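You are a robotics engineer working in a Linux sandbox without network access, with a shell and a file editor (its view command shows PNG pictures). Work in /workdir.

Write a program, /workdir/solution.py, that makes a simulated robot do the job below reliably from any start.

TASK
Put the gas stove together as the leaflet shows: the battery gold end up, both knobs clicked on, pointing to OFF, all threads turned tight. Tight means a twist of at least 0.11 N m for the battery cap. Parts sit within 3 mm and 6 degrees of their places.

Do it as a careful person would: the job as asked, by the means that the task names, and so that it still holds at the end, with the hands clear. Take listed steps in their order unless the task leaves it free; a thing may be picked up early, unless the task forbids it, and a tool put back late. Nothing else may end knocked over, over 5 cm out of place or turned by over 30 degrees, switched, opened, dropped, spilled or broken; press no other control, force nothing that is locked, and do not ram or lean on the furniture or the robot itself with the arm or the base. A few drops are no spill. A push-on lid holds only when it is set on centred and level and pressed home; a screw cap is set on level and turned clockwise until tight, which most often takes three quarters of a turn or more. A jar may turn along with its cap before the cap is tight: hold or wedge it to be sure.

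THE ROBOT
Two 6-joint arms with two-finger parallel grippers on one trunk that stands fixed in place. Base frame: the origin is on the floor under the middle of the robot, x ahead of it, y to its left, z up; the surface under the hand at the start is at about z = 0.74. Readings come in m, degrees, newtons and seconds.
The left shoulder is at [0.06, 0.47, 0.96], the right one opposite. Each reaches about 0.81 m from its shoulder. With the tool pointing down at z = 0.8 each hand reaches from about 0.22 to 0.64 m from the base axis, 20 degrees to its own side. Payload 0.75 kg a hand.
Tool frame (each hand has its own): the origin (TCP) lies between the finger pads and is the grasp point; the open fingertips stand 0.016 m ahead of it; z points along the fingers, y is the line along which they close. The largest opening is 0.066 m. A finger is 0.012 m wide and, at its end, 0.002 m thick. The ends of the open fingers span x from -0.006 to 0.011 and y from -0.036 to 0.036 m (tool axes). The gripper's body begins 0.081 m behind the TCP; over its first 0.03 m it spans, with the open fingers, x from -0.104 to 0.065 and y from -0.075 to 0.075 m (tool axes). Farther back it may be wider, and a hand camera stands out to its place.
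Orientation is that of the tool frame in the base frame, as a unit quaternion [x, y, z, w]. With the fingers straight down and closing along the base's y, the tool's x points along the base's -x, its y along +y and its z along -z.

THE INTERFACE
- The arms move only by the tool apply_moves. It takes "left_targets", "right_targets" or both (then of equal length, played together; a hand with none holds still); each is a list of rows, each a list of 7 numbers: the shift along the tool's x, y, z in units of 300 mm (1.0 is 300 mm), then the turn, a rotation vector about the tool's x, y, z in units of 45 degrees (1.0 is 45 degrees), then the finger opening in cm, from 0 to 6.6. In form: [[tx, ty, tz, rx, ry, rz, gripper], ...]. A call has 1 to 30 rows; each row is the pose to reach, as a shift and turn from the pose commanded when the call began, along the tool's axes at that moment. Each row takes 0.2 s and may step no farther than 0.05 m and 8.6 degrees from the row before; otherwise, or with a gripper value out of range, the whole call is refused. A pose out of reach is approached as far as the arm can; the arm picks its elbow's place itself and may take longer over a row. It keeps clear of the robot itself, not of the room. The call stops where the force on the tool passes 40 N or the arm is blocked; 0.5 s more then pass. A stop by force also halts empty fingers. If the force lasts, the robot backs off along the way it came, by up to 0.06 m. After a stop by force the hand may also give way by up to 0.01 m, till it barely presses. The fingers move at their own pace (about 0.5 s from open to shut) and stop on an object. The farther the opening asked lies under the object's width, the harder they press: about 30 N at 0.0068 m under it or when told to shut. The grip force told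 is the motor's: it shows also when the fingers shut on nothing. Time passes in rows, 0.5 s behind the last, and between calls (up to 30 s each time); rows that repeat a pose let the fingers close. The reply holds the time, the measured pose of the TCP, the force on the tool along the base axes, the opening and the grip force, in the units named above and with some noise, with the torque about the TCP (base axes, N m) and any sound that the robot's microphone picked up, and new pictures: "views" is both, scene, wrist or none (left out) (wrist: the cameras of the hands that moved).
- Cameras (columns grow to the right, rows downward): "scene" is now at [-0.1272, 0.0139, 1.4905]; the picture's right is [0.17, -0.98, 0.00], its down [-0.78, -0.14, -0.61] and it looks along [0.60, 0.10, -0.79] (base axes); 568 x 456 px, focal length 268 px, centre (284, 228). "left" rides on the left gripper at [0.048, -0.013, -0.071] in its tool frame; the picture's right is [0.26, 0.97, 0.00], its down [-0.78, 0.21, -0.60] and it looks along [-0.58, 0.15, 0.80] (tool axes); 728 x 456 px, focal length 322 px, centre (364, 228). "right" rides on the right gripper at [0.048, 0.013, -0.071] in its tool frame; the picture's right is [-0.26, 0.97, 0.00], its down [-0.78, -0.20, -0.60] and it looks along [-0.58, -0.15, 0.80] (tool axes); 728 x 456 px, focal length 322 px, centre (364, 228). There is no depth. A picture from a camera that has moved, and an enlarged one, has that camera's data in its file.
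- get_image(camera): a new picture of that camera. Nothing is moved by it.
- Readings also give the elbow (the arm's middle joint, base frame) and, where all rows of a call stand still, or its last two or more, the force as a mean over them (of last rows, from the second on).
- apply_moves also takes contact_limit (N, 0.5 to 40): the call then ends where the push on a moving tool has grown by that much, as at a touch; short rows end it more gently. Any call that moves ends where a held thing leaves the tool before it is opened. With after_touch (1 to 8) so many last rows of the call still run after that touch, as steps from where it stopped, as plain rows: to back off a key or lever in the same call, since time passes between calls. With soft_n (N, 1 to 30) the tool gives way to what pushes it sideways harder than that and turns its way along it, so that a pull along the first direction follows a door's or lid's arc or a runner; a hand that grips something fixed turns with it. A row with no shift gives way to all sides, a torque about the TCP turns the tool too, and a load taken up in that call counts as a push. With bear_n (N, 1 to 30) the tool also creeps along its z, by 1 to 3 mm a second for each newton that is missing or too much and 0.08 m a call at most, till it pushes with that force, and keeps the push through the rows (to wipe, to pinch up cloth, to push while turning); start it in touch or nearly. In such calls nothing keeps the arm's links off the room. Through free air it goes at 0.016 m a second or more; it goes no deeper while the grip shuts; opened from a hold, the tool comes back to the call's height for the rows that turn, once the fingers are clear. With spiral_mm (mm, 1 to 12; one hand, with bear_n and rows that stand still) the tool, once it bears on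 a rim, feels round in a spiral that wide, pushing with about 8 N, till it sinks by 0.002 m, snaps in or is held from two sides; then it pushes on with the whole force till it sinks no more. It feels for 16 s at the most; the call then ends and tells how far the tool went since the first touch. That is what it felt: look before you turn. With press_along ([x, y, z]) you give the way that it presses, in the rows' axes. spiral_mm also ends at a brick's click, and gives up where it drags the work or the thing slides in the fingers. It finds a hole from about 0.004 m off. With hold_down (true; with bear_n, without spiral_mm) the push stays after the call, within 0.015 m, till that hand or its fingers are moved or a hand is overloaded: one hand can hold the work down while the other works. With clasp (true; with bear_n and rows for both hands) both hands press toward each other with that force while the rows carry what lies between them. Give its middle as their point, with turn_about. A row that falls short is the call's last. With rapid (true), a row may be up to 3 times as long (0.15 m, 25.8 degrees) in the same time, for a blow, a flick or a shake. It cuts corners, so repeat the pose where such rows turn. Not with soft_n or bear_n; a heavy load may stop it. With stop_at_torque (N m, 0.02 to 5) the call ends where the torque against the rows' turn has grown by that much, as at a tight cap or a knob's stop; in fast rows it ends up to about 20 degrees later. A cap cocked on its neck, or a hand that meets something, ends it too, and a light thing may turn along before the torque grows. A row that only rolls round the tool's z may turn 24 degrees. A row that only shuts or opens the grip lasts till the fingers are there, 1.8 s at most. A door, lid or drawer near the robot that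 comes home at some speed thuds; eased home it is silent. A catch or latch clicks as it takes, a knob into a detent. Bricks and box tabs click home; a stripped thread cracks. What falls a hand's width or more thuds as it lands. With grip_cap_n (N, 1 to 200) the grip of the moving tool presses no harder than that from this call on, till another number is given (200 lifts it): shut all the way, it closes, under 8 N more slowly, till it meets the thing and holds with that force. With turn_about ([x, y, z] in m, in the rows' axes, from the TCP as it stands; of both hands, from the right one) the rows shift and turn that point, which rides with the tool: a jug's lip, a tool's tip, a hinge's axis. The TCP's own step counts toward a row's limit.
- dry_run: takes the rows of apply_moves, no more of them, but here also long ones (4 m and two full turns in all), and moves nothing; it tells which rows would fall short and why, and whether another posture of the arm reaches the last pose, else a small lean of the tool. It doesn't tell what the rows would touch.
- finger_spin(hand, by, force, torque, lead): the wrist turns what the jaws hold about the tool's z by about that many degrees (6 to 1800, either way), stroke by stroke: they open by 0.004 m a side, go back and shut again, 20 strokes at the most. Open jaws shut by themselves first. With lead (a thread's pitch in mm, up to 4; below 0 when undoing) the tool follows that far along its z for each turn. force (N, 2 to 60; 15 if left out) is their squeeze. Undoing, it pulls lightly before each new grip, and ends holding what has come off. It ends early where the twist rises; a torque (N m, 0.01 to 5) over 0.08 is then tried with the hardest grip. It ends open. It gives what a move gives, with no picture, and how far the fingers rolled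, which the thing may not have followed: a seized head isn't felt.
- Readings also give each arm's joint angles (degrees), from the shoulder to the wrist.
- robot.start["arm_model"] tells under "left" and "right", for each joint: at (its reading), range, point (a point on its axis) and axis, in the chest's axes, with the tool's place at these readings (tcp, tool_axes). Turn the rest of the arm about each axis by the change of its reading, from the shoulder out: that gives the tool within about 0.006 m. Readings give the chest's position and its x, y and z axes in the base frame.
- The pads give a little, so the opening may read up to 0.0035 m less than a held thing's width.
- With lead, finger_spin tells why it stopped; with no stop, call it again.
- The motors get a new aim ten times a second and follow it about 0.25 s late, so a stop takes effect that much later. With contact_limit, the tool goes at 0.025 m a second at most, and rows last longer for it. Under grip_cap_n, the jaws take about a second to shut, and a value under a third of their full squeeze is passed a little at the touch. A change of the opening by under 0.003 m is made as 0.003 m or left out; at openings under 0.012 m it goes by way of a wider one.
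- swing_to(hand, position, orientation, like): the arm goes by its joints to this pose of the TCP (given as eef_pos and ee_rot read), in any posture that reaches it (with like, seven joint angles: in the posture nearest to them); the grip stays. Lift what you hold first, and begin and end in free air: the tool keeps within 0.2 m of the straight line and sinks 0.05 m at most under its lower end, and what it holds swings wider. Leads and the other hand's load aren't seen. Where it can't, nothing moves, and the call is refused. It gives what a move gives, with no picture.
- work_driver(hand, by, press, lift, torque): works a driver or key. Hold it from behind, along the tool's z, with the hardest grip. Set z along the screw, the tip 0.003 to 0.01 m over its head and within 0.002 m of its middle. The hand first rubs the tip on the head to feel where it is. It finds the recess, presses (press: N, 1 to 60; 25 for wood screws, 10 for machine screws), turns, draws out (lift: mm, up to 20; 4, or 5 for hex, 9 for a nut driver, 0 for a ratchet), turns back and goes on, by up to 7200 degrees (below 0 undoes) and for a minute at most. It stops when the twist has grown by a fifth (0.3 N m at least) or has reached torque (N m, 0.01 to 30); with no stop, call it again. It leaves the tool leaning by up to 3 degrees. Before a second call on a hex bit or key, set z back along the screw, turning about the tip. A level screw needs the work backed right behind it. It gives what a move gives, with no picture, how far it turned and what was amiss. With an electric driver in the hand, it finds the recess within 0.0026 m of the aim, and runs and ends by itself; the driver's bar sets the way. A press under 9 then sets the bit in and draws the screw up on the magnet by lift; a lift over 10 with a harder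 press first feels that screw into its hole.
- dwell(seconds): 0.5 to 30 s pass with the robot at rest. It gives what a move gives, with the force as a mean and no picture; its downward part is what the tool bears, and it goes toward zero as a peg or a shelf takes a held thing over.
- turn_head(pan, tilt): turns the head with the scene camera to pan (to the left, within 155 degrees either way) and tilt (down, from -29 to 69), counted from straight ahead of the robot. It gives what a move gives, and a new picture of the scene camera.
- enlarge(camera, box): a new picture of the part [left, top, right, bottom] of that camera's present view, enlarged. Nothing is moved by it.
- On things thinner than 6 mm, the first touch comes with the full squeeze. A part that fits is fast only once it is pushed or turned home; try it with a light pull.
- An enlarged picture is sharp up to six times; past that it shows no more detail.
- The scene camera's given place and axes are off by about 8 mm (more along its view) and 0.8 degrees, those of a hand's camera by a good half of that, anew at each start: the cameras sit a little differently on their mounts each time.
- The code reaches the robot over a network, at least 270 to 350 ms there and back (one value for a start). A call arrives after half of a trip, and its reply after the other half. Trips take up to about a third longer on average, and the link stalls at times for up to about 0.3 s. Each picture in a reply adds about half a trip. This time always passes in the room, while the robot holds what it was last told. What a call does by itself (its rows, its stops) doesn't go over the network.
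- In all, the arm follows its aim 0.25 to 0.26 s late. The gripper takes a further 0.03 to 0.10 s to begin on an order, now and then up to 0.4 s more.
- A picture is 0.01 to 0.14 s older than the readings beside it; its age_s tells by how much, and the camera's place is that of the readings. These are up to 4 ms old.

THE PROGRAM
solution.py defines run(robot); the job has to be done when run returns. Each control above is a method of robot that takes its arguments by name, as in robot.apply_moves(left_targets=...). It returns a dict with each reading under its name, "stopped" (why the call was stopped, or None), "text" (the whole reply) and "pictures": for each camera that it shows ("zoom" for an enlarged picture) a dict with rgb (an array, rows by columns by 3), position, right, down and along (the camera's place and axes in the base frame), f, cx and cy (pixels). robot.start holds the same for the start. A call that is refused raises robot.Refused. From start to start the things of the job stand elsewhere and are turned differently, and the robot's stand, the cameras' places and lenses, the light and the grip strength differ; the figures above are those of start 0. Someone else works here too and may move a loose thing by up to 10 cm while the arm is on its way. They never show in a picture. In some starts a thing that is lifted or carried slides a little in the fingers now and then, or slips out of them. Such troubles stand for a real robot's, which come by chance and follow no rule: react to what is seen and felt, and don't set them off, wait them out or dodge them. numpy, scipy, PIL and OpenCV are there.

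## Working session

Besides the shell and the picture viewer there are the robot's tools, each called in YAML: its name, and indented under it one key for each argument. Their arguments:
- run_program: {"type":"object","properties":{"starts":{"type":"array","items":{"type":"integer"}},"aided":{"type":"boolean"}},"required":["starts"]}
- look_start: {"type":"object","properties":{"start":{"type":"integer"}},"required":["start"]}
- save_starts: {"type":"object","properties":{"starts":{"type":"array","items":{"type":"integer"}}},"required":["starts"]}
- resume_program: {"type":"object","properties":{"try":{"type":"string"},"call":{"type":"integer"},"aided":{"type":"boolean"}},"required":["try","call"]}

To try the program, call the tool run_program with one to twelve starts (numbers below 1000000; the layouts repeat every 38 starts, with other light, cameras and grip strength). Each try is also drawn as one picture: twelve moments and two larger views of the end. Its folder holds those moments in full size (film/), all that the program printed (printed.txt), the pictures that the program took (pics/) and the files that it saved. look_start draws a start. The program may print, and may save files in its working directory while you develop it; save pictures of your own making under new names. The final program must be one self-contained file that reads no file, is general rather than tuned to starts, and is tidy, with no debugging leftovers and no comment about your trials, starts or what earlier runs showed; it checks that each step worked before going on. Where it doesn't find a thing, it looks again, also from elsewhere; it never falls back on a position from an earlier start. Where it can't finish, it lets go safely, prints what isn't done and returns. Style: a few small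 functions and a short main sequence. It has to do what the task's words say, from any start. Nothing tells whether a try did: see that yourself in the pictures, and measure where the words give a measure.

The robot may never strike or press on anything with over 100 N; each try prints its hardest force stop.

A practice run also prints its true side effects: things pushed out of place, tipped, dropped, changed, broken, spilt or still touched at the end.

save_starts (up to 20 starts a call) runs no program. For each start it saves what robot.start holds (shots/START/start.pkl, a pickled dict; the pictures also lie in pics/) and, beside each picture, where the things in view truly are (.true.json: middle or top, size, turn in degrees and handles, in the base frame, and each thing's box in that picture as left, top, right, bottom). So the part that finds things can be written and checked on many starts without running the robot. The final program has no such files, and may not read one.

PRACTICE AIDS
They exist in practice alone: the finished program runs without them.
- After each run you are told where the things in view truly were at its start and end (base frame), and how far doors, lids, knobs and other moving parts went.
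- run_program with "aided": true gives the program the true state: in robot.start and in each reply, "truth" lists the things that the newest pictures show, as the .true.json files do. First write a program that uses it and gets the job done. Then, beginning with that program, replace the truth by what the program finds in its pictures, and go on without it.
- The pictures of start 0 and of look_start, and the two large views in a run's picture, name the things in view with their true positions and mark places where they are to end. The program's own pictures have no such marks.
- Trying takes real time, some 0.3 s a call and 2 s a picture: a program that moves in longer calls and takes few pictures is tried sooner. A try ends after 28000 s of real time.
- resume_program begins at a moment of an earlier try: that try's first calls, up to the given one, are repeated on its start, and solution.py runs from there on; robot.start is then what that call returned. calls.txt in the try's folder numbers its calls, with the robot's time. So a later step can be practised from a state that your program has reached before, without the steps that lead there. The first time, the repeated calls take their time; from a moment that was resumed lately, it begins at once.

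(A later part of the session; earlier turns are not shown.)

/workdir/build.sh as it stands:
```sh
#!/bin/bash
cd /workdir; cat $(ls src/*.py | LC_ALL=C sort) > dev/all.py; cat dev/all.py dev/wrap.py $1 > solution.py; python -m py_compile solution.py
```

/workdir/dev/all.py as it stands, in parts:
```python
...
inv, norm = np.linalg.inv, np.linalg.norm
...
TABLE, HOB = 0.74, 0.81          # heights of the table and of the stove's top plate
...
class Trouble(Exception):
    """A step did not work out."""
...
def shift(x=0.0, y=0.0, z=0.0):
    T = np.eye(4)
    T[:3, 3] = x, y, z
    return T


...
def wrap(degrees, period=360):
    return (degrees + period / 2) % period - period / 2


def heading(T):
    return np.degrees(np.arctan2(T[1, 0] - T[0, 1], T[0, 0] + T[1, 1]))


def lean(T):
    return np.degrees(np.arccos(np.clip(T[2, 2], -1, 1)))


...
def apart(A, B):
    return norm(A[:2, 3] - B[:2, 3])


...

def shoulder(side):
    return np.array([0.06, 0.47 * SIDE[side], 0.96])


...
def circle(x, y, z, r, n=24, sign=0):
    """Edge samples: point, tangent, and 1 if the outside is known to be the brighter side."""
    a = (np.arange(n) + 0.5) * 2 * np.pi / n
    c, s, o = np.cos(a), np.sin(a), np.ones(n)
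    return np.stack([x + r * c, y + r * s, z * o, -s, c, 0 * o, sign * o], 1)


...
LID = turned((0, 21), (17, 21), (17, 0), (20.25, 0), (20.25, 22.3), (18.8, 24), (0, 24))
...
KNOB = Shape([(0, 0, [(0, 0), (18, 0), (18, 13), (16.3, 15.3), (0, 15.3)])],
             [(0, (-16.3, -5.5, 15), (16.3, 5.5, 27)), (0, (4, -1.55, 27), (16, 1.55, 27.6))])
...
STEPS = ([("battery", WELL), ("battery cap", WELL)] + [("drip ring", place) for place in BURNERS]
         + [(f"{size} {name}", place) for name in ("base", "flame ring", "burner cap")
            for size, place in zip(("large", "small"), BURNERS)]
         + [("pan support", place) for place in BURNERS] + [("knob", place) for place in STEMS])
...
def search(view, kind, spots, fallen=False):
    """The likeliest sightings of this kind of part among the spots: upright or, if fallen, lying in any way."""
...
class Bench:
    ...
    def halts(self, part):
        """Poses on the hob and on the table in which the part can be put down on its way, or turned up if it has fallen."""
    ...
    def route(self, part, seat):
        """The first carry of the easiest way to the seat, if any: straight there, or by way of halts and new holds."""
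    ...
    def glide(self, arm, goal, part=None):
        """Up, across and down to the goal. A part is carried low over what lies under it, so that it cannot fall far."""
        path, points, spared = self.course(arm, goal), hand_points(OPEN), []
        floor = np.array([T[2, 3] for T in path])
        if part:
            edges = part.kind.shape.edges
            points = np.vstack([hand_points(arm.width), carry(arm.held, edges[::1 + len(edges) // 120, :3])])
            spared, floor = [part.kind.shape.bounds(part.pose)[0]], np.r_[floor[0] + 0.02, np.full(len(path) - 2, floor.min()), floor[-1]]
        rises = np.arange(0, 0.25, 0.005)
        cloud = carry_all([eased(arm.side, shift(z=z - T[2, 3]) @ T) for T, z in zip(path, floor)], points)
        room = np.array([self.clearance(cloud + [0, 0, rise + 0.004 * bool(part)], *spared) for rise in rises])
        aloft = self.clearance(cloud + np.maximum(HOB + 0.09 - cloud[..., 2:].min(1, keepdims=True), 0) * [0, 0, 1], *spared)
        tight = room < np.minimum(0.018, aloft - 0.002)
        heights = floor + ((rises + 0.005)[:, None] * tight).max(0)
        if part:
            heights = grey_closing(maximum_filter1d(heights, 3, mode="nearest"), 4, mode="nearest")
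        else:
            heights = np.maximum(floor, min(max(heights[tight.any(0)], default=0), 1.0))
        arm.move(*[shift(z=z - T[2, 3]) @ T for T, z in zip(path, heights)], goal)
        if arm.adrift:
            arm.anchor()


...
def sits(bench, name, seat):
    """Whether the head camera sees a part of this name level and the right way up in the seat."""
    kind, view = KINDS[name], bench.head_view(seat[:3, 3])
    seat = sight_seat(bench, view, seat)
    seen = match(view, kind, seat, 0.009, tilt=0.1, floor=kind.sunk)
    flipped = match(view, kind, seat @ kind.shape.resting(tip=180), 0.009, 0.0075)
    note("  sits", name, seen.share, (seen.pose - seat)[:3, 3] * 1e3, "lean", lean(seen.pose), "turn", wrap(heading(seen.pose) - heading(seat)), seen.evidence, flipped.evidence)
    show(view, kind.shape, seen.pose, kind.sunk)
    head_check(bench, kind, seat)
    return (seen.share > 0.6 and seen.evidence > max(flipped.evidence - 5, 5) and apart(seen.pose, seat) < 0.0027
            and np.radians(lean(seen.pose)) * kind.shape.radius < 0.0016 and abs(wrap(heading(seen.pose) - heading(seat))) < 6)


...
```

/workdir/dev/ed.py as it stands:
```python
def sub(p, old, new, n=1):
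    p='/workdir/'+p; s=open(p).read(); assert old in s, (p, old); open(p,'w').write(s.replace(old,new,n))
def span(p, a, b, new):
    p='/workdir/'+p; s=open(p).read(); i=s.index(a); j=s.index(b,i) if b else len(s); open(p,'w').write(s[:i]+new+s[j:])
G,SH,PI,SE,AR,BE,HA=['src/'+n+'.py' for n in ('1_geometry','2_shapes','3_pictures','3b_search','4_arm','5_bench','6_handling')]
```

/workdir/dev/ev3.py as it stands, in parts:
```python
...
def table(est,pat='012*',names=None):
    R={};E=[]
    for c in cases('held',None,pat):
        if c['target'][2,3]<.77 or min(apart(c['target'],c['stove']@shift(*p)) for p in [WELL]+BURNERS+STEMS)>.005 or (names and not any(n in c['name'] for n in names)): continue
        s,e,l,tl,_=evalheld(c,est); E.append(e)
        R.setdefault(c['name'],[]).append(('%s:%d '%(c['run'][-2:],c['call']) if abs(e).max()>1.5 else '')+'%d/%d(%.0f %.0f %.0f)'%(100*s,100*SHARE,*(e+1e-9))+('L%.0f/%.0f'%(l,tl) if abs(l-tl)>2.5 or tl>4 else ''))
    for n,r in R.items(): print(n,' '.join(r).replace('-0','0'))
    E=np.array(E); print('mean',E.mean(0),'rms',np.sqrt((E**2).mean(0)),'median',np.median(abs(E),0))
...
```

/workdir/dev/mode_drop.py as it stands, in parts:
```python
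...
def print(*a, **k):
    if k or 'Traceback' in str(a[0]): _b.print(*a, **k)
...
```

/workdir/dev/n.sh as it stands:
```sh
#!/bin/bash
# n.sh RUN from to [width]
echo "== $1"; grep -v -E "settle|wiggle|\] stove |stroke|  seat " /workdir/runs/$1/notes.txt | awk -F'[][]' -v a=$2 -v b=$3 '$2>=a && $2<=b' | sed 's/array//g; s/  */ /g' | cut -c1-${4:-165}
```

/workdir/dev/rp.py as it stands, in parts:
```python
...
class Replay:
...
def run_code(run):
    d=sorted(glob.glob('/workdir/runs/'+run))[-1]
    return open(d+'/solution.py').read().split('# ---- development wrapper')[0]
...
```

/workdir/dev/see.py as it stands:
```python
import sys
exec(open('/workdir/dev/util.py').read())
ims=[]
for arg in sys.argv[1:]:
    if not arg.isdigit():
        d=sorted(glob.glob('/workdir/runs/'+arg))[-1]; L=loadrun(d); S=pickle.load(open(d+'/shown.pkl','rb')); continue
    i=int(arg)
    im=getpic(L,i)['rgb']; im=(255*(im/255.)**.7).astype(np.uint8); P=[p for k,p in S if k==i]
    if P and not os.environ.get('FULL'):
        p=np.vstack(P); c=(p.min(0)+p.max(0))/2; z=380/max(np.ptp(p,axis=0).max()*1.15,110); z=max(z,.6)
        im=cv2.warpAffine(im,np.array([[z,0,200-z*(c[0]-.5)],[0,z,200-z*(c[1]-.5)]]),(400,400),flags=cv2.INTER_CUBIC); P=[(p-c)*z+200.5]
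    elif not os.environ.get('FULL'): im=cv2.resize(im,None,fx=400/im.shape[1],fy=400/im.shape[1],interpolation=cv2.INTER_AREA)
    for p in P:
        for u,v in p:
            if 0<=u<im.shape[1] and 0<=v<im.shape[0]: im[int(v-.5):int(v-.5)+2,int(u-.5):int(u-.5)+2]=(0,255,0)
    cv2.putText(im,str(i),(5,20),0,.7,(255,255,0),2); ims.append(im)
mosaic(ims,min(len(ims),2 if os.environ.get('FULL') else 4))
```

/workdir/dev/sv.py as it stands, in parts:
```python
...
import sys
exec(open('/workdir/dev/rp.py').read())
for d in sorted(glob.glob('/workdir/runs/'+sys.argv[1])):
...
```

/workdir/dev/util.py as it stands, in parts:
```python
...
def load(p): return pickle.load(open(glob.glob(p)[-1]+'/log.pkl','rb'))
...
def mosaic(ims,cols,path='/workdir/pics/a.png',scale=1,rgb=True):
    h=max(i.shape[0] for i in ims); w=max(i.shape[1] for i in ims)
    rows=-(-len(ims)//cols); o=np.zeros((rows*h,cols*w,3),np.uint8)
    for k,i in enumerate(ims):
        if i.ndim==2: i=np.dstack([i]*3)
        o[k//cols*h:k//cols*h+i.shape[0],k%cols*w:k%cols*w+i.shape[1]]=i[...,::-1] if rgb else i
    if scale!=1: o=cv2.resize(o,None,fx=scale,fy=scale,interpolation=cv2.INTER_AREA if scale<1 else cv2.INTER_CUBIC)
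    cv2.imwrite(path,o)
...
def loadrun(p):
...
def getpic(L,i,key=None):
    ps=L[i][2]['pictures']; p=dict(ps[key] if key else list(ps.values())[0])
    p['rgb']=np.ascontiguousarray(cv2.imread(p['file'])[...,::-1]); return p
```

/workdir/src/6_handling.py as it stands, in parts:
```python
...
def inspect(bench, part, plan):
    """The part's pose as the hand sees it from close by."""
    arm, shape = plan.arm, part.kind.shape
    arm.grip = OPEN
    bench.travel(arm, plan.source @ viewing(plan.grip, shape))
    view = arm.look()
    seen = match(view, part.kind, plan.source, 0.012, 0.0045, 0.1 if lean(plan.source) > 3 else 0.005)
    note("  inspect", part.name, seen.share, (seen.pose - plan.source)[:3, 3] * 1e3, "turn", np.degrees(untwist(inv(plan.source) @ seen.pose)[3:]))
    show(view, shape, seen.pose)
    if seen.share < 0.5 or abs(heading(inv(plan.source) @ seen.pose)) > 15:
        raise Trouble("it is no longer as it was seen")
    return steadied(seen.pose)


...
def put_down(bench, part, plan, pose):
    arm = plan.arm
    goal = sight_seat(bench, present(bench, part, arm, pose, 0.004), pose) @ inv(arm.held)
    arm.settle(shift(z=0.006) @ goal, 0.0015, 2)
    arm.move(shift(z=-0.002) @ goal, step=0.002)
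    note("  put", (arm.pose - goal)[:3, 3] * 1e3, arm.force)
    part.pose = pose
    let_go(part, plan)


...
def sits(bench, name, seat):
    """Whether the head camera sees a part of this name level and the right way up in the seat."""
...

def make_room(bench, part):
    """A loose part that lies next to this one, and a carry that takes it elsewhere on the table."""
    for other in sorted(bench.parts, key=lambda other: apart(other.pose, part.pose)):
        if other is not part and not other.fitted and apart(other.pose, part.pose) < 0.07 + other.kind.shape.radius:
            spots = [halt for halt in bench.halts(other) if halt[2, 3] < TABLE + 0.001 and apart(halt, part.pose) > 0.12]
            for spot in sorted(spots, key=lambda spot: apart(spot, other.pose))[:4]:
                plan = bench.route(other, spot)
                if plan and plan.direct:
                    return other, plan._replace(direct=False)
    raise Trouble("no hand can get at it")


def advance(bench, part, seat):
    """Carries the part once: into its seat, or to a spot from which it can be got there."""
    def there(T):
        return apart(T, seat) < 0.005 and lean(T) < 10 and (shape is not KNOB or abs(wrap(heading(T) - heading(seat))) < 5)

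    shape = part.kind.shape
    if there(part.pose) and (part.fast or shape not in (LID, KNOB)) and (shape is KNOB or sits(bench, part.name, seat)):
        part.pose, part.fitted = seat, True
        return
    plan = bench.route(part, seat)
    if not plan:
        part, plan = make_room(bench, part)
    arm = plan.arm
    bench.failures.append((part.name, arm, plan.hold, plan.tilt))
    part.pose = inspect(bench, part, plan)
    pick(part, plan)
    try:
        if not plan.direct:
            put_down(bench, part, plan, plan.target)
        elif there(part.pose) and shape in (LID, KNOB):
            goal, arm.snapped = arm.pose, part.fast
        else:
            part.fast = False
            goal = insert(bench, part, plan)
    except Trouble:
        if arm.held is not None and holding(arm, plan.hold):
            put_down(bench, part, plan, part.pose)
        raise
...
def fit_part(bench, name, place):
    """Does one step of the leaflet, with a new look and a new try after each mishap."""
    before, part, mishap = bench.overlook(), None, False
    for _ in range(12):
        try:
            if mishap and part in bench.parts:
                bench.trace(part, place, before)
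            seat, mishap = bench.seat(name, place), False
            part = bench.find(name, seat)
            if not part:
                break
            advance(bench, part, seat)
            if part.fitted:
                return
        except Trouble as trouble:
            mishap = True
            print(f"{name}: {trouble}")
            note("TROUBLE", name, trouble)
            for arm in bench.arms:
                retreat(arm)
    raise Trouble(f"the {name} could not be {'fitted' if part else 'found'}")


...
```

```bash
cd /workdir; export OMP_NUM_THREADS=1; python - <<'E'
import pickle
L=pickle.load(open('runs/020_start109/log.pkl','rb'))
for i in (60,65,66): print(i,L[i][0],[l for l in L[i][2]['text'].split('\n') if 'reach' in l or 'left_joint' in l or 'allow' in l])
E
awk -F'[][]' '$2>=405 && $2<=520' runs/020_start103/notes.txt | sed 's/array//g; s/  */ /g' | cut -c1-140 | head -44; python dev/see.py 020_start103 428 454 480 506
```

```text
60 get_image []
65 apply_moves ['left_joint angles: [-0.1, -6.2, 0.0, 155.1, -18.3, 30.8, 99.8]', "left joints allow a turn about the tool's z of: [220.0, -60.0]"]
66 apply_moves ['left_joint angles: [-0.1, -5.0, 0.0, 155.2, -18.7, 29.7, 99.9]', "left hand out of reach, approached as far as the arm can: row 1 (row 1: the arm would meet the robot's body; short by 0.004 m and 0.0 degrees)", "left joints allow a turn about the tool's z of: [0.0, -10.0]"]
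[405] inspect large flame ring 0.9 [-1.09 0.48 0.59] turn [-0.06 -0.11 -0. ]
[410] settle 4 [-0.33 0.3 -0.46]
[411] settle 1 [-1.45 -0.96 -2.03]
[412] settle 1 [ 0.14 0.12 -0.82]
[413] gripped 0.0246 [ 0.97 0.99 -0.7 ]
[415] held 0.93 [ 1.59 -0.68 0.22] [-0.08 -0.31 -0.07]
[417] settle 2 [ 0.04 -0.52 3.34]
[418] put [1.58 2.09 0.36] [-3.2 -5.4 2.6]
[422] plan large flame ring left direct 1.1 (0, 0, -0.023) 20 [ 308.29 -117.42 740. ] 0 [535.86 139.74 831.2 ] 0
[425] inspect large flame ring 0.94 [2.77 3.92 1.71] turn [-0.04 -0.09 0. ]
[430] settle 4 [-1.3 0.99 -2.63]
[431] settle 1 [ 0.48 -2.09 6.53]
[433] settle 2 [ 2.12 -2.65 8.48]
[436] settle 3 [1.03 0.32 4.89]
[436] TROUBLE large flame ring something is in the fingers' way
[444] stove 0.77 [-0.11 -0.01 -0. ] -0.003
[444] leads [(([ 292.98, -140.52, 760.6 ]), 2, 0.98, 67)]
[446] trace large flame ring [ 292.98 -140.52 760.6 ] [(([ 299.94, -143.68, 748.57]), 0, 0.9, 131)]
[448] trace large flame ring [ 311.06 -113.5 750.46] [(([ 299.84, -143.75, 748.66]), 0, 0.94, 113)]
[448] at [ 299.97 -143.69 748.57] 0.0
[448] plan large flame ring left direct 1.5 (0, 0, -0.023) 30 [ 299.97 -143.69 739.82] 0 [535.86 139.74 831.2 ] 0
[451] inspect large flame ring 0.92 [ 0.76 -1.04 1.93] turn [ 0.02 -0.1 0. ]
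[456] settle 4 [-1.64 0.94 -4.09]
[457] settle 1 [ 0.55 -3.5 6.35]
[459] settle 2 [ 1.45 -5.77 10.02]
[462] settle 3 [ 0.76 -2.8 10.15]
[462] TROUBLE large flame ring something is in the fingers' way
[470] stove 0.76 [-0.11 -0.02 0. ] -0.0076
[470] leads [(([ 295.05, -138.99, 760.23]), 2, 0.94, 62)]
[472] trace large flame ring [ 295.05 -138.99 760.23] [(([ 301.78, -142.15, 748.29]), 0, 0.87, 119)]
[474] trace large flame ring [ 300.72 -144.73 750.51] [(([ 301.74, -141.75, 748.38]), 0, 0.87, 117)]
[474] at [ 301.81 -142.21 748.29] 0.0
[474] plan large flame ring left direct 2.3 (0, 0, 0.023) 30 [ 301.81 -142.21 739.54] 0 [535.86 139.74 831.2 ] 0
[477] inspect large flame ring 0.96 [ 0.53 -0.24 1.81] turn [-0.02 -0.04 0. ]
[482] settle 4 [-0.01 3. -3.93]
[483] settle 1 [ 1.01 -1.91 6.54]
[485] settle 2 [ 1.66 -5.07 10.11]
[488] settle 3 [ 0.26 -1.42 10.45]
[488] TROUBLE large flame ring something is in the fingers' way
[496] stove 0.76 [-0.11 -0. -0. ] -0.0056
[496] leads [(([ 292.64, -146.86, 760.14]), 3, 0.92, 58)]
[498] trace large flame ring [ 292.64 -146.86 760.14] [(([ 298.62, -150.81, 747.92]), 0, 0.88, 124)]
[500] trace large flame ring [ 302.34 -142.44 750.09] [(([ 299.06, -149.15, 748.66]), 0, 0.88, 116)]
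[500] at [ 298.66 -150.85 747.92] 0.0Traceback (most recent call last):
  File "/workdir/dev/see.py", line 8, in <module>
    im=getpic(L,i)['rgb']; im=(255*(im/255.)**.7).astype(np.uint8); P=[p for k,p in S if k==i]
       ~~~~~~^^^^^
  File "<string>", line 32, in getpic
IndexError: list index out of range
```

```bash
cd /workdir; export OMP_NUM_THREADS=1; python - <<'E'
import pickle,numpy as np
np.set_printoptions(suppress=True,precision=1,linewidth=200)
L=pickle.load(open('runs/020_start103/log.pkl','rb'))
for i in list(range(450,463)):
    n,k,r=L[i]
    if n!='apply_moves': print(i,n); continue
    row=np.array(k['left_targets'][-1])
    print(i,len(k['left_targets']),row[:3]*300,np.array(r['left_eef_pos'])*1e3,r['left_wrist_force'],r['left_joint angles'],r['left_width'],[l[:70] for l in r['text'].split('\n') if 'heard' in l or 'reach' in l])
E
awk -F'[][]' '$2>=500 && $2<=530' runs/020_start103/notes.txt | sed 's/array//g; s/  */ /g' | cut -c1-140 | head -9; python dev/see.py 020_start103 451 477; python - <<'E'
import glob,re,numpy as np
# settle counts in picks by plan reach
for d in sorted(glob.glob('/workdir/runs/0[12][09]_start*')):
    pl=None
    for l in open(d+'/notes.txt'):
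        if ' plan ' in l: pl=l
        m=re.search(r'settle (\d) \[([^\]]*)\]',l)
        if m and m[1]=='4':
            e=np.array(m[2].split(),float)
            if np.linalg.norm(e*[1,1,.5])>2: print(d[-12:],l.split()[0],e,re.sub(' +',' ',pl.strip())[10:120])
E
```

```text
450 29 [  13.6 -623.1  283.3] [ 264.2 -129.8  810.2] [-3.0, 8.6, 0.9] [68.9, 48.1, 0.0, 69.0, 13.5, 32.3, -28.4] 0.066 []
451 get_image
452 3 [ 2.8 -0.2 33.1] [ 268.2 -143.2  782.7] [-4.4, 9.8, 4.4] [69.1, 53.9, 0.0, 63.2, 13.1, 32.4, -28.1] 0.036 []
453 1 [ 3.9 -0.8  6.8] [ 269.5 -147.5  782.6] [-2.6, 6.6, 7.5] [69.1, 54.3, 0.0, 62.8, 13.5, 31.3, -28.6] 0.036 []
454 1 [-3.1  4.5 -0.5] [ 270.4 -150.1  782.5] [-4.0, 9.9, 7.1] [69.1, 55.1, 0.0, 61.1, 13.1, 32.4, -28.1] 0.0358 []
455 1 [-2.3  3.6 -1.4] [ 270.8 -152.   782.5] [-4.0, 10.3, 5.7] [69.2, 55.6, 0.0, 60.0, 12.7, 33.3, -27.8] 0.0358 []
456 1 [-3.3  1.5 -3. ] [ 271.  -152.2  782.5] [-3.4, 9.7, 2.5] [69.1, 55.9, 0.0, 59.1, 12.5, 34.3, -27.5] 0.036 []
457 2 [ 4.9 -0.1  8.6] [ 273.1 -156.6  782.5] [-3.5, 9.2, 9.3] [69.1, 56.5, 0.0, 58.2, 12.7, 33.6, -27.5] 0.0358 []
458 2 [11.4 -2.1  7.4] [ 274.1 -159.   782.3] [-0.8, -1.9, 12.8] [69.0, 56.6, 0.0, 58.6, 13.7, 32.0, -28.8] 0.0356 []
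459 1 [ 2.9 -0.3  0.1] [ 274.  -158.7  782.3] [0.3, -6.0, 12.8] [69.0, 56.3, 0.0, 59.4, 14.2, 31.1, -29.4] 0.0358 []
460 1 [-6.5  1.1 -9.1] [ 273.3 -156.2  782.4] [2.6, -9.9, 6.5] [69.1, 55.5, 0.0, 61.2, 14.2, 29.7, -29.5] 0.036 []
461 1 [-0.5 -2.3  0.2] [ 273.3 -155.7  782.4] [2.8, -9.4, 5.2] [69.1, 55.4, 0.0, 61.4, 14.2, 29.6, -29.5] 0.036 []
462 1 [-0.5 -2.4  0.2] [ 273.3 -155.7  782.5] [4.1, -9.4, 6.1] [69.0, 55.4, 0.0, 61.5, 14.7, 29.5, -30.0] 0.036 []
[500] trace large flame ring [ 302.34 -142.44 750.09] [(([ 299.06, -149.15, 748.66]), 0, 0.88, 116)]
[500] at [ 298.66 -150.85 747.92] 0.0
[500] plan large flame ring left direct 3.0 (0, 0, 0.023) 20 [ 298.66 -150.85 739.17] 0 [535.86 139.74 831.2 ] 0
[503] inspect large flame ring 0.93 [0.72 0.81 2.3 ] turn [-0.04 -0.01 0. ]
[508] settle 4 [-1.75 0.72 -4.15]
[509] settle 1 [-0.72 -0.35 -0.02]
[511] settle 2 [ 1.56 -1.53 0.58]
[512] gripped 0.0244 [ 1.36 -1.65 1.47]
[514] held 0.94 [2.12 0.33 0.49] [-0.5 -1.59 0.06]Traceback (most recent call last):
  File "<stdin>", line 5, in <module>
FileNotFoundError: [Errno 2] No such file or directory: '/workdir/runs/010_start38/notes.txt'
```

```bash
cd /workdir; cat dev/rp.py | head -50; python - <<'E'
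import glob,re,numpy as np
for d in sorted(glob.glob('/workdir/runs/019_start*')+glob.glob('/workdir/runs/020_start*')):
    pl=None
    for l in open(d+'/notes.txt'):
        if ' plan ' in l: pl=l
        m=re.search(r'settle (\d) \[([^\]]*)\]',l)
        if m and m[1]=='4':
            e=np.array(m[2].split(),float)
            if np.linalg.norm(e*[1,1,.5])>1.7: print(d[-12:],l.split()[0],e,re.sub(' +',' ',pl.strip())[10:105])
E
```

```text
# offline replay helpers
exec(open('/workdir/dev/util.py').read())
class Replay:
    class Refused(Exception): pass
    class End(Exception): pass
    def __init__(s,L): s.L=L; s.i=0; s.start=s._rep(0)
    def _rep(s,i):
        r=dict(s.L[i][2]); r['pictures']={k:getpic(s.L,i,k) for k in r['pictures']}; return r
    def __getattr__(s,name):
        def call(**kw):
            s.i+=1
            if s.i>=len(s.L): raise Replay.End()
            assert s.L[s.i][0]==name,(s.i,s.L[s.i][0],name)
            return s._rep(s.i)
        return call
def run_code(run):
    d=sorted(glob.glob('/workdir/runs/'+run))[-1]
    return open(d+'/solution.py').read().split('# ---- development wrapper')[0]
def last_reading(L,i):
    while 'left_eef_pos' not in L[i][2]: i-=1
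    return L[i][2]
def view_at(L,i,arms,scene=None):
    cam=L[i][1].get('camera')
    pic=getpic(L,i)
    if cam=='scene': return View(pic,scene.pose)
    a=arms[cam]; a.take(last_reading(L,i)); return a.look(pic)
def overlay(view,T,E,im=None,col=(0,255,0),scale=1):
    im=cv2.resize(view.rgb,None,fx=scale,fy=scale,interpolation=cv2.INTER_CUBIC) if im is None else im
    for u,v in view.pixel(carry(T,E[:,:3]))*scale:
        if 1<=u<im.shape[1]-1 and 1<=v<im.shape[0]-1: im[int(v-.5):int(v-.5)+2,int(u-.5):int(u-.5)+2]=col
    return im
def note(*a): pass
019_start100 [88] [ 0.37  1.96 -3.34] battery cap left direct 3.7 (0, 0, 0) 20 [263.71 -61.38 740. ] 0 [538.43 46.61 810. ] 0
019_start100 [268] [-1.21  0.87 -2.4 ]  large base left direct 0.2 (0, 0, 0) 0 [378.43 47.2 810. ] 0 [493.93 181.78 814. ] 0
019_start100 [343] [ 1.8  -0.58  1.68]  large flame ring left direct 0.7 (0, 0, -0.023) 10 [262.99 -72.37 740. ] 0 [493.93 181.78 831.
019_start100 [422] [1.41 1.1  0.26]  small burner cap left direct 3.4 (0, 0, 0) 38 [516.27 352.35 739.99] 0 [492.93 -88.22 842. ] 0
019_start102 [110] [ 0.06 -1.18  3.57] battery cap left direct 1.5 (0, 0, 0) 10 [279.82 -31.97 740. ] 0 [538.99 97.62 810. ] 0
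019_start102 [209] [-0.23 -0.76  3.49]  battery cap left direct 0.5 (0, 0, 0) 20 [535.16 101.4 811.2 ] 0 [534.6 101.86 810. ] 0
019_start102 [356] [-0.08 -0.18  3.82]  small base left direct 2.1 (0, 0, 0) 30 [301.24 392.54 740. ] 0 [489.92 -33.25 814. ] 0
019_start102 [397] [ 1.21 -0.31  3.43]  large flame ring left direct 1.1 (0, 0, -0.023) 20 [375.03 -78.52 810. ] 0 [489.27 236.75 831.
019_start102 [427] [ 1.73 -0.34 -0.42]  small flame ring left direct 2.9 (0, 0, 0) 30 [266.15 587.01 739.99] 0 [489.92 -33.25 831.2 ] 
019_start103 [64] [ 1.62  0.53 -0.52] battery left direct 4.5 (0, 0, 0) 38 [ 275.84 -104.4 739.98] 0 [582.83 5.38 780. ] 0
/019_start96 [491] [ 1.96 -1.53  2.03]  small burner cap left direct 4.0 (0, 0, 0) 20 [243.8 258. 739.67] 0 [497.15 16.87 842. ] 0
/019_start97 [610] [ 2.03 -1.1   0.8 ]  knob left direct 1.3 (180, 0, 0) 0 [276.88 37.73 740. ] 0 [371.09 39.95 810. ] 0
/019_start99 [564] [-0.65 -1.6   0.  ]  pan support right direct 1.5 (0, -0.042, 0) 30 [ 754.78 -459.79 740. ] 0 [ 537.83 -188.72 803.
020_start103 [76] [ 1.1  -0.67  4.16] battery left direct 4.5 (0, 0, 0) 38 [ 275.06 -104.38 739.98] 0 [582.14 5.18 780. ] 0
020_start103 [430] [-1.3   0.99 -2.63]  large flame ring left direct 1.1 (0, 0, -0.023) 20 [ 308.29 -117.42 740. ] 0 [535.86 139.74 83
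020_start103 [456] [-1.64  0.94 -4.09]  large flame ring left direct 1.5 (0, 0, -0.023) 30 [ 299.97 -143.69 739.82] 0 [535.86 139.74 8
020_start103 [482] [-0.01  3.   -3.93]  large flame ring left direct 2.3 (0, 0, 0.023) 30 [ 301.81 -142.21 739.54] 0 [535.86 139.74 83
020_start103 [508] [-1.75  0.72 -4.15]  large flame ring left direct 3.0 (0, 0, 0.023) 20 [ 298.66 -150.85 739.17] 0 [535.86 139.74 83
020_start104 [231] [-1.08  1.39 -0.78]  drip ring left direct 0.5 (0, 0, -0.0645) 0 [417.09 483.59 739.99] 0 [538.94 139.92 810. ] 0
020_start106 [291] [ 2.24 -0.45  2.61]  large base right direct 5.0 (0, 0, 0) 45 [ 325.13 -337.24 740.02] 0 [542.68 88.51 814. ] 0
020_start106 [498] [-1.82  0.17  1.38]  large burner cap left direct 0.8 (0, 0, 0) 20 [313.58 -48.01 740. ] 0 [542.68 88.51 842. ] 0
020_start107 [193] [ 2.31 -1.15  2.19]  drip ring left direct 0.4 (0, 0, -0.0645) 0 [426.35 441.96 739.98] 0 [492.25 230.61 810. ] 0
020_start107 [408] [ 0.19  1.67 -3.26]  large burner cap left direct 1.8 (0, 0, 0) 10 [276.85 -99.67 740. ] 0 [492.25 230.61 842. ] 0
020_start107 [459] [ 1.93 -0.32  0.89]  small burner cap left direct 4.3 (0, 0, 0) 30 [229.59 348.65 738.97] 0 [489.49 -39.37 842. ] 0
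020_start108 [109] [-0.74 -0.42 -3.11] battery cap right direct 2.4 (0, 0, 0) 38 [ 333.45 -236.66 740. ] 0 [586.2 -44.44 810. ] 0
020_start108 [384] [ 0.12 -2.12 -1.29]  small flame ring right direct 1.4 (0, 0, 0) 20 [289.84 119.47 739.99] 0 [ 542.63 -179.91 831.2
020_start110 [125] [-1.06  1.85 -2.41]  battery cap left direct 1.9 (0, 0, 0) 30 [372.07 120.27 810. ] 0 [532.15 0.38 810. ] 0
020_start110 [350] [ 0.53  1.49 -2.56]  large flame ring left direct 0.3 (0, 0, -0.023) 10 [372.15 0.27 810. ] 0 [487.06 135.35 831.2 
020_start110 [653] [-1.22 -1.96 -1.81]  knob right direct 1.0 (0, 0, 0) -15 [238.5 -51.55 739.99] 0 [361.99 -61.43 810. ] 0
```

```bash
cd /workdir; export OMP_NUM_THREADS=1; cat > /tmp/dr.py <<'E'
import sys,io,contextlib
exec(open('/workdir/dev/rp.py').read())
run_name=sys.argv[1]; code=run_code(run_name); L=loadrun('/workdir/runs/'+run_name); R=Replay(L)
ns={}; exec(code,ns)
for n in ('note','show','keep','head_check','heard'): ns[n]=lambda *a,**k: None
Arm=ns['Arm']; mv=Arm.move; rows=[]
def move(s,*goals,**kw):
    d=s.droop.copy(); mv(s,*goals,**kw)
    if kw.get('step')==0.015 or (len(goals)>2 and not kw and s.held is not None and sys._getframe(1).f_code.co_name=='glide'):
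        e=(s.pose-goals[-1])[:3,3]; sh=ns['shoulder'](s.side); w=goals[-1][:2,3]-sh[:2]; r=np.linalg.norm(w); w/=r
        rows.append([R.i,s.side=='left',s.held is not None,r,e[:2]@w*1e3,e[2]*1e3,d[:2]@w*1e3,d[2]*1e3])
Arm.move=move
try:
    with contextlib.redirect_stdout(io.StringIO()): ns['run'](R)
except BaseException as e: print('end',repr(e)[:80],R.i)
np.save('/tmp/dr_%s.npy'%run_name,np.array(rows,float))
E
(python /tmp/dr.py 020_start103; python /tmp/dr.py 020_start104) & (python /tmp/dr.py 019_start100; python /tmp/dr.py 020_start110;  python /tmp/dr.py 020_start107); wait; python - <<'E'
import numpy as np,glob
np.set_printoptions(suppress=True,precision=1,linewidth=200)
for f in sorted(glob.glob('/tmp/dr_*.npy')):
    A=np.load(f)
    for held in (0,1):
        B=A[A[:,2]==held]; print(f[8:-4],'held' if held else 'pick',len(B),'err',B[:,4:6].mean(0),B[:,4:6].std(0),'min z',B[:,5].min().round(1),'| without droop',(B[:,4:6]+B[:,6:8]).mean(0),(B[:,4:6]+B[:,6:8]).std(0),'min z',(B[:,5]+B[:,7]).min().round(1))
A=np.load('/tmp/dr_020_start103.npy'); print(A[(A[:,0]>400)&(A[:,0]<515)]*[1,1,1,1e3,1,1,1,1])
E
```

```text
019_start100 pick 16 err [0.8 1.6] [1.6 1.9] min z -0.9 | without droop [ 0.5 -0.2] [1.3 0.9] min z -2.0
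019_start100 held 16 err [-2.9 -2.8] [2.6 2.3] min z -7.1 | without droop [-2.7 -3.5] [1.8 2.1] min z -7.3
020_start103 pick 23 err [-0.1  0.5] [4.9 6.6] min z -12.0 | without droop [1.4 2. ] [3.5 6.8] min z -7.9
020_start103 held 19 err [-3.1 -1.8] [3. 4.] min z -11.8 | without droop [-0.7 -0. ] [3.4 8.4] min z -9.1
020_start104 pick 21 err [0.5 2.1] [1.7 2.7] min z -2.4 | without droop [-0.3 -0.3] [1.2 1.1] min z -2.4
020_start104 held 21 err [-2.5 -2.6] [2.1 2.4] min z -7.3 | without droop [-2.  -2.5] [1.5 2.3] min z -6.4
020_start107 pick 16 err [1.7 2.7] [1.4 2.1] min z -0.2 | without droop [0.8 0.5] [1.3 1.2] min z -1.2
020_start107 held 16 err [-3.4 -2.8] [2.5 2.1] min z -6.3 | without droop [-2.7 -3.1] [1.9 2.1] min z -7.7
020_start110 pick 19 err [1.  1.2] [1.3 1.6] min z -1.9 | without droop [0.6 0.3] [1.  0.9] min z -1.3
020_start110 held 19 err [-2.8 -2.4] [1.8 2.3] min z -6.6 | without droop [-2.1 -2.6] [1.4 2.1] min z -7.7
[[406.    0.    0.  281.1   4.9  -9.6   3.3  11.8]
 [414.    0.    1.  436.4  -6.5   5.4   8.7   1.6]
 [426.    1.    0.  628.7  -0.4  -0.8  -1.7  -3.1]
 [452.    1.    0.  651.3 -10.8 -11.8   9.9  12. ]
 [478.    1.    0.  655.7 -10.6 -12.   10.7  12. ]
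 [504.    1.    0.  658.3 -12.1 -12.   12.   12. ]
 [513.    1.    1.  581.   -6.6 -11.8   0.5   3.1]]
```

```bash
cd /workdir; export OMP_NUM_THREADS=1; python - <<'E'
import pickle,numpy as np
np.set_printoptions(suppress=True,precision=1,linewidth=200)
L=pickle.load(open('runs/020_start103/log.pkl','rb'))
for i in list(range(424,437)):
    n,k,r=L[i]
    if n!='apply_moves': print(i,n); continue
    row=np.array(k['left_targets'][-1])
    print(i,len(k['left_targets']),row[:3]*300,np.array(r['left_eef_pos'])*1e3,r['left_wrist_force'],r['left_joint angles'])
E
grep -E "^\[51\]|^\[2[0-9]\] left" runs/020_start103/notes.txt | cut -c1-150; python dev/see.py 020_start103 425 446 451
```

```text
424 29 [  10.2 -604.3  288.6] [ 275.8 -121.   824.4] [-3.4, 10.1, 0.7] [68.5, 50.9, 0.0, 57.3, 5.7, 50.3, -20.8]
425 get_image
426 3 [ 7.7  6.6 31.7] [ 279.4 -127.1  792.5] [-4.7, 9.9, 1.7] [68.4, 55.7, 0.0, 54.1, 5.9, 49.1, -21.2]
427 2 [ 6.2 -1.3  9.2] [ 280.5 -130.   787.4] [0.4, 1.0, 1.8] [68.4, 56.5, 0.0, 53.9, 6.0, 47.8, -21.4]
428 1 [-3.4  3.5 -9.2] [ 283.5 -128.1  786.7] [2.4, -6.0, -1.6] [68.1, 56.5, 0.0, 53.9, 6.1, 47.9, -21.8]
429 1 [-0.2  0.7 -2.2] [ 282.4 -125.6  782.6] [4.8, -10.7, -1.6] [68.1, 56.5, 0.0, 54.7, 6.4, 47.5, -22.0]
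430 1 [-5.3  2.3 -4.1] [ 282.7 -124.8  782.7] [0.9, -2.1, -3.5] [68.0, 56.4, 0.0, 54.7, 6.3, 47.7, -22.0]
431 2 [12.6 -1.9 21.2] [ 284.4 -127.9  781.4] [-5.2, 9.6, 5.3] [68.0, 56.9, 0.0, 54.2, 6.4, 47.1, -22.0]
432 2 [ 9.  -2.   9.5] [ 286.2 -129.7  780.4] [-0.4, -0.6, 10.1] [67.8, 57.1, 0.0, 54.1, 6.8, 46.3, -22.5]
433 1 [ 2.3 -2.4  2.3] [ 286.  -128.4  779.5] [2.3, -5.6, 6.2] [67.9, 56.5, 0.0, 55.7, 6.7, 44.7, -22.5]
434 1 [ 4.5 -4.2  6.4] [ 285.9 -128.5  777. ] [0.9, -0.1, 14.0] [67.9, 56.3, 0.0, 56.7, 6.9, 43.1, -22.7]
435 1 [-6.2 -0.1 -9.3] [ 286.  -128.5  777. ] [3.2, -6.4, 8.9] [67.8, 56.3, 0.0, 56.9, 7.1, 43.0, -22.9]
436 1 [-0.2 -0.8 -2.9] [ 284.9 -125.4  776. ] [4.0, -8.7, 5.3] [67.8, 55.5, 0.0, 58.8, 7.2, 41.7, -23.0]
[29] left 10 [ 0.03  0.13  0.04 -1.04  2.26 -3.14] [ 2.47 -1.73 -3.14] [-0.24 -0.19 -0.19] [504.29  -3.27 810.  ]
[51] right 10 [ 0.11 -0.32  0.23  1.42 -0.6   0.63] [ 0.05 -1.96  7.08] [0.46 0.35 0.22] [512.14   4.51 810.  ]
```

View /workdir/pics/a.png

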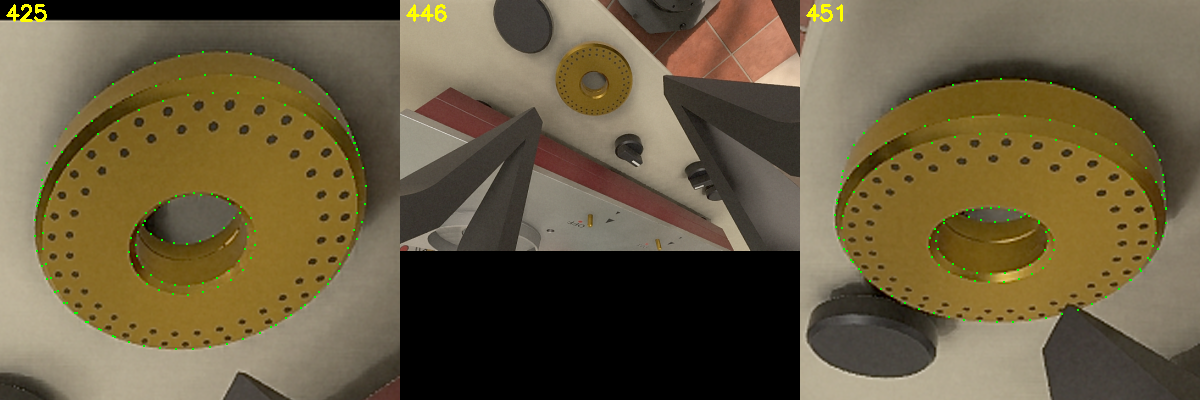

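```bash
cd /workdir; export OMP_NUM_THREADS=1; python - <<'E'
exec(open('/workdir/dev/ed.py').read())
sub(BE,'''        arm.move(*[shift(z=z - T[2, 3]) @ T for T, z in zip(path, heights)], goal)''','''        arm.droop = np.zeros(3)
        arm.move(*[shift(z=z - T[2, 3]) @ T for T, z in zip(path, heights)], goal)''')
E
cat dev/util.py | head -40; cat > dev/mode_resume.py <<'E'

_ns = {}; exec(open('/workdir/dev/rp.py').read(), _ns)
class _Joined:
    def __init__(s, live):
        s.old = _ns['Replay'](_ns['loadrun']('/workdir/runs/' + RUN)); s.live = live; s.start = s.old.start; s.Refused = live.Refused
    def __getattr__(s, name):
        return getattr(s.old if s.old.i < CALL else s.live, name)
_run2 = run
def run(robot):
    global STEPS
    STEPS_ALL = list(STEPS); fp = fit_part; n = [0]
    def limited(*a):
        if len(_LOG) > CALL: n[0] += 1
        if n[0] > MORE: raise Trouble('enough')
        return fp(*a)
    globals()['fit_part'] = limited
    _run2(_Joined(robot))
RUN, CALL, MORE = '019_start103', 69, 1
E
./build.sh dev/mode_resume.py; sed -n 66,72p runs/019_start103/calls.txt | cut -c1-100
```

```text
exec(open('/workdir/dev/base.py').read())
import glob, json, os, sys
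np.set_printoptions(suppress=True,linewidth=200,precision=2)
def load(p): return pickle.load(open(glob.glob(p)[-1]+'/log.pkl','rb'))
def rectify(pic,c,z,half=(.16,.28),res=.0005):
    X,Y=np.meshgrid(np.arange(half[0],-half[0],-res),np.arange(half[1],-half[1],-res),indexing='ij')
    uv=proj(pic,np.stack([X+c[0],Y+c[1],0*X+z],-1)).astype(np.float32)
    return cv2.remap(pic['rgb'],uv[...,0]-.5,uv[...,1]-.5,cv2.INTER_CUBIC)
def mosaic(ims,cols,path='/workdir/pics/a.png',scale=1,rgb=True):
    h=max(i.shape[0] for i in ims); w=max(i.shape[1] for i in ims)
    rows=-(-len(ims)//cols); o=np.zeros((rows*h,cols*w,3),np.uint8)
    for k,i in enumerate(ims):
        if i.ndim==2: i=np.dstack([i]*3)
        o[k//cols*h:k//cols*h+i.shape[0],k%cols*w:k%cols*w+i.shape[1]]=i[...,::-1] if rgb else i
    if scale!=1: o=cv2.resize(o,None,fx=scale,fy=scale,interpolation=cv2.INTER_AREA if scale<1 else cv2.INTER_CUBIC)
    cv2.imwrite(path,o)
import zlib
def loadrun(p):
    d=sorted(glob.glob(p if '/' in p else '/workdir/runs/'+p))[-1]
    L=pickle.load(open(d+'/log.pkl','rb')); idx={}
    cache=d+'/crc.pkl'
    if os.path.exists(cache): idx=pickle.load(open(cache,'rb'))
    else:
        for f in glob.glob(d+'/pics/*.png'):
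            idx[zlib.crc32(np.ascontiguousarray(cv2.imread(f)[...,::-1]).tobytes())]=f
        try: pickle.dump(idx,open(cache,'wb'))
        except OSError: pass
    for n,kw,r in L:
        for p in r['pictures'].values(): p['file']=idx.get(p['crc'])
    return L
def getpic(L,i,key=None):
    ps=L[i][2]['pictures']; p=dict(ps[key] if key else list(ps.values())[0])
    p['rgb']=np.ascontiguousarray(cv2.imread(p['file'])[...,::-1]); return p
66 120.5 s apply_moves
67 121.7 s apply_moves
68 123.3 s apply_moves
69 127.4 s apply_moves
70 129.0 s apply_moves
71 130.8 s apply_moves
72 132.3 s apply_moves
```

resume_program:
  try: "019_start103"
  call: 69

```text
start 103: the program ran to its end; ended at 633 s after 165 calls; force stops 0; side effects: none; picture: runs/021_start103/film.png
truly, at the start (base frame, m): drip ring middle [0.496, -0.53, 0.748], turned 89.0 degrees; large burner base middle [0.299, -0.309, 0.752], turned -77.0 degrees; large flame ring middle [0.335, -0.45, 0.749], turned 160.0 degrees; large burner cap middle [0.297, -0.218, 0.748], turned 9.0 degrees; pan support middle [0.716, -0.469, 0.772], turned -27.0 degrees; drip ring middle [0.515, 0.39, 0.748], turned -120.0 degrees; small burner base middle [0.355, 0.494, 0.752], turned -139.0 degrees; small flame ring middle [0.331, 0.356, 0.749], turned 150.0 degrees; small burner cap middle [0.328, 0.135, 0.748], turned -106.0 degrees; pan support middle [0.796, 0.388, 0.772], turned -117.0 degrees; igniter battery middle [0.277, -0.107, 0.765], turned 78.0 degrees; stove knob middle [0.346, -0.054, 0.754], turned -3.0 degrees; stove knob middle [0.318, 0.066, 0.754], turned -105.0 degrees; battery cap middle [0.336, -0.145, 0.752], turned -80.0 degrees; gas stove middle [0.515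, -0.011, 0.785], turned -90.0 degrees
truly, at the end (base frame, m): drip ring middle [0.496, -0.53, 0.748], turned 89.0 degrees; large burner base middle [0.299, -0.309, 0.752], turned -77.0 degrees; large flame ring middle [0.335, -0.45, 0.749], turned 160.0 degrees; large burner cap middle [0.297, -0.218, 0.748], turned 9.0 degrees; pan support middle [0.716, -0.469, 0.772], turned -27.0 degrees; drip ring middle [0.515, 0.39, 0.748], turned -120.0 degrees; small burner base middle [0.355, 0.494, 0.752], turned -139.0 degrees; small flame ring middle [0.331, 0.356, 0.749], turned 150.0 degrees; small burner cap middle [0.328, 0.137, 0.748], turned -104.0 degrees; pan support middle [0.796, 0.388, 0.772], turned -117.0 degrees; igniter battery middle [0.35, 0.112, 0.753], turned -53.0 degrees; stove knob middle [0.346, -0.054, 0.754], turned -3.0 degrees; stove knob middle [0.259, 0.011, 0.754], turned -106.0 degrees; battery cap middle [0.336, -0.145, 0.752], turned -80.0 degrees; gas stove middle [0.515, -0.011, 0.785], turned -90.0 degrees
battery: stopped in row 14 (left hand): the held thing left the tool; the commanded pose is now the measured one
battery: it is no longer as it was seen
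battery: it is no longer as it was seen
battery: it is no longer as it was seen
battery: it is no longer as it was seen
battery: it is no longer as it was seen
battery: it is no longer as it was seen
battery: it is no longer as it was seen
battery: it is no longer as it was seen
battery: it is no longer as it was seen
battery: it is no longer as it was seen
battery: it is no longer as it was seen
Stopped, as the battery could not be fitted. Not done: battery, battery cap, drip ring, drip ring, large base, small base, large flame ring, small flame ring, large burner cap, small burner cap, pan support, pan support, knob, knob
```

```bash
cd /workdir; export OMP_NUM_THREADS=1; dev/n.sh 021_start103 70 100 150 | head -14; python - <<'E'
exec(open('/workdir/dev/util.py').read())
L=loadrun('021_start103'); S=pickle.load(open('/workdir/runs/021_start103/shown.pkl','rb')); ims=[]
for i,p in [s for s in S if s[0]>69][:2]:
    im=getpic(L,i)['rgb'].copy()
    for u,v in p: cv2.circle(im,(int(u),int(v)),1,(0,255,0),-1)
    ims.append(im)
mosaic(ims,2)
E
```

```text
== 021_start103
[77] leads [(([330.17, 111.5 , 776.39]), 104, 0.86, 22)]
[79] trace battery [330.17 111.5 776.39] [(([347.66, 113.51, 750.78]), 83, 0.83, 56)]
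[82] trace battery [ 276.21 -106.4 765.51] [(([347.66, 113.51, 750.78]), 83, 0.83, 56)]
[82] at [347.66 113.51 750.78] 83.31
[82] plan knob left direct 1.7 (0, 0, 0) 0 [315.04 69.09 740. ] 0 [305.45 242.62 740. ] 0
[85] inspect knob 0.0 [-2.19 14.82 0.56] turn [ 0. 0. -110.61]
[85] TROUBLE battery it is no longer as it was seen
[93] leads [(([330.06, 111.55, 776.51]), 104, 0.88, 24)]
[95] trace battery [330.06 111.55 776.51] [(([347.65, 113.46, 750.42]), 87, 0.87, 49)]
[97] trace battery [347.66 113.51 750.78] [(([347.17, 113.17, 750.34]), 87, 0.86, 54)]
[97] at [347.17 113.17 750.34] 86.9
[97] plan knob left direct 2.0 (0, 0, 0) 10 [315.04 69.09 740. ] 0 [305.45 242.62 740. ] 0
[99] inspect knob 0.0 [-2.48 10.9 0.15] turn [-0. 0. 42.2]
```

View /workdir/pics/a.png

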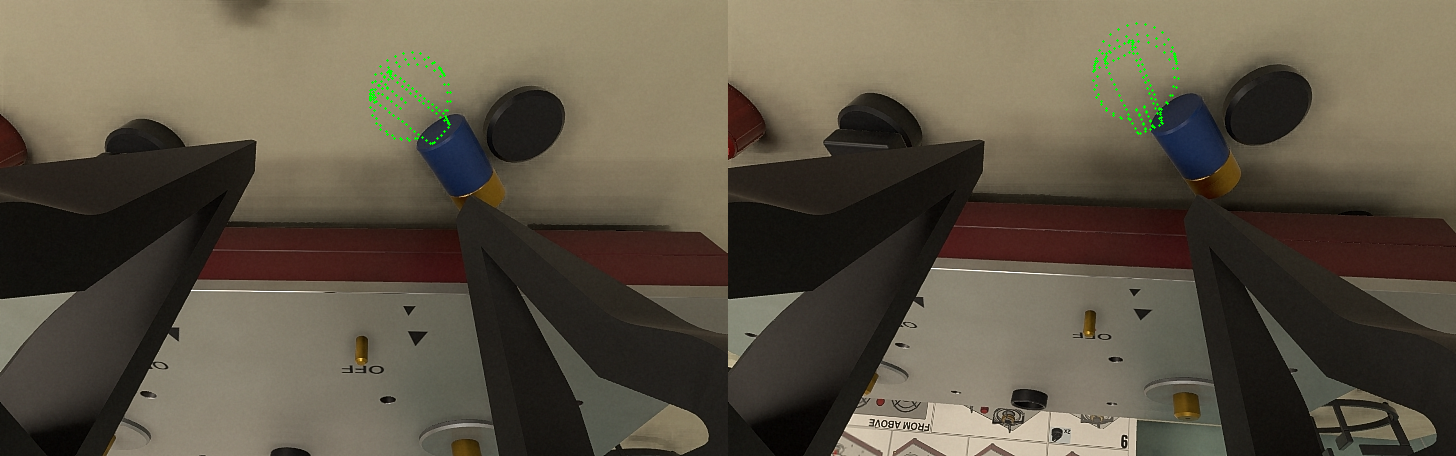

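```bash
cd /workdir; export OMP_NUM_THREADS=1; python - <<'E'
exec(open('/workdir/dev/ed.py').read())
span(HA,'def make_room(','    arm = plan.arm\n    bench.failures.append','''def at_seat(part, seat):
    aligned = part.kind.shape is not KNOB or abs(wrap(heading(part.pose) - heading(seat))) < 5
    return apart(part.pose, seat) < 0.005 and lean(part.pose) < 10 and aligned


def in_place(bench, part, seat):
    """Whether the part is fitted as it lies, mishap or not."""
    shape = part.kind.shape
    return at_seat(part, seat) and (part.fast or shape not in (LID, KNOB)) and (shape is KNOB or sits(bench, part.name, seat))


def next_carry(bench, part, seat):
    """What to carry next, and how: the part or, if no hand can get at it, a neighbour, elsewhere on the table."""
    plan = bench.route(part, seat)
    if plan:
        return part, plan
    for other in sorted(bench.parts, key=lambda other: apart(other.pose, part.pose)):
        if other is not part and not other.fitted and apart(other.pose, part.pose) < 0.07 + other.kind.shape.radius:
            spots = [halt for halt in bench.halts(other) if halt[2, 3] < TABLE + 0.001 and apart(halt, part.pose) > 0.12]
            for spot in sorted(spots, key=lambda spot: apart(spot, other.pose))[:4]:
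                plan = bench.route(other, spot)
                if plan and plan.direct:
                    return other, plan._replace(direct=False)
    raise Trouble("no hand can get at it")


def advance(bench, part, plan):
    """Carries the part once: into its seat, or to a spot from which it can be got there."""
    shape = part.kind.shape
''')
sub(HA,'''    shape = part.kind.shape
    arm = plan.arm
    bench.failures''','''    arm, shape = plan.arm, part.kind.shape
    bench.failures''')
sub(HA,'elif there(part.pose) and shape in (LID, KNOB):','elif shape in (LID, KNOB) and at_seat(part, plan.target):')
sub(HA,'''            advance(bench, part, seat)
''','''            if in_place(bench, part, seat):
                part.pose, part.fitted = seat, True
            else:
                part, plan = next_carry(bench, part, seat)
                advance(bench, part, plan)
''')
sub(HA,'for _ in range(12):','for _ in range(14):')
E
./build.sh dev/mode_resume.py; sed -n '/^def at_seat/,$p' src/6_handling.py | sed -n '25,100p'
```

```text
def advance(bench, part, plan):
    """Carries the part once: into its seat, or to a spot from which it can be got there."""
    arm, shape = plan.arm, part.kind.shape
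    bench.failures.append((part.name, arm, plan.hold, plan.tilt))
    part.pose = inspect(bench, part, plan)
    pick(part, plan)
    try:
        if not plan.direct:
            put_down(bench, part, plan, plan.target)
        elif shape in (LID, KNOB) and at_seat(part, plan.target):
            goal, arm.snapped = arm.pose, part.fast
        else:
            part.fast = False
            goal = insert(bench, part, plan)
    except Trouble:
        if arm.held is not None and holding(arm, plan.hold):
            put_down(bench, part, plan, part.pose)
        raise
    if plan.direct:
        part.pose = plan.target
        part.fast = tighten(plan, goal) if shape is LID else shape is not KNOB or click_on(arm, goal)
        let_go(part, plan)
        part.fitted = part.fast and sits(bench, part.name, plan.target)
        if not part.fitted:
            raise Trouble("it does not sit right" if part.fast else "it is not fast")
    bench.failures.pop()


def retreat(arm):
    """Opens the fingers and lifts the hand clear."""
    for _ in range(3):
        try:
            arm.held = None
            arm.set_grip(min(arm.width + 0.014, OPEN))
            return arm.move(shift(z=np.clip(0.93 - arm.pose[2, 3], 0, 0.05)) @ arm.pose, step=0.01)
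        except Trouble:
            continue


def fit_part(bench, name, place):
    """Does one step of the leaflet, with a new look and a new try after each mishap."""
    before, part, mishap = bench.overlook(), None, False
    for _ in range(14):
        try:
            if mishap and part in bench.parts:
                bench.trace(part, place, before)
            seat, mishap = bench.seat(name, place), False
            part = bench.find(name, seat)
            if not part:
                break
            if in_place(bench, part, seat):
                part.pose, part.fitted = seat, True
            else:
                part, plan = next_carry(bench, part, seat)
                advance(bench, part, plan)
            if part.fitted:
                return
        except Trouble as trouble:
            mishap = True
            print(f"{name}: {trouble}")
            note("TROUBLE", name, trouble)
            for arm in bench.arms:
                retreat(arm)
    raise Trouble(f"the {name} could not be {'fitted' if part else 'found'}")


def run(robot):
    bench, steps = Bench(robot), list(STEPS)
    try:
        bench.find_stove()
        while steps:
            fit_part(bench, *steps[0])
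            steps.pop(0)
        print("The stove is put together.")
```

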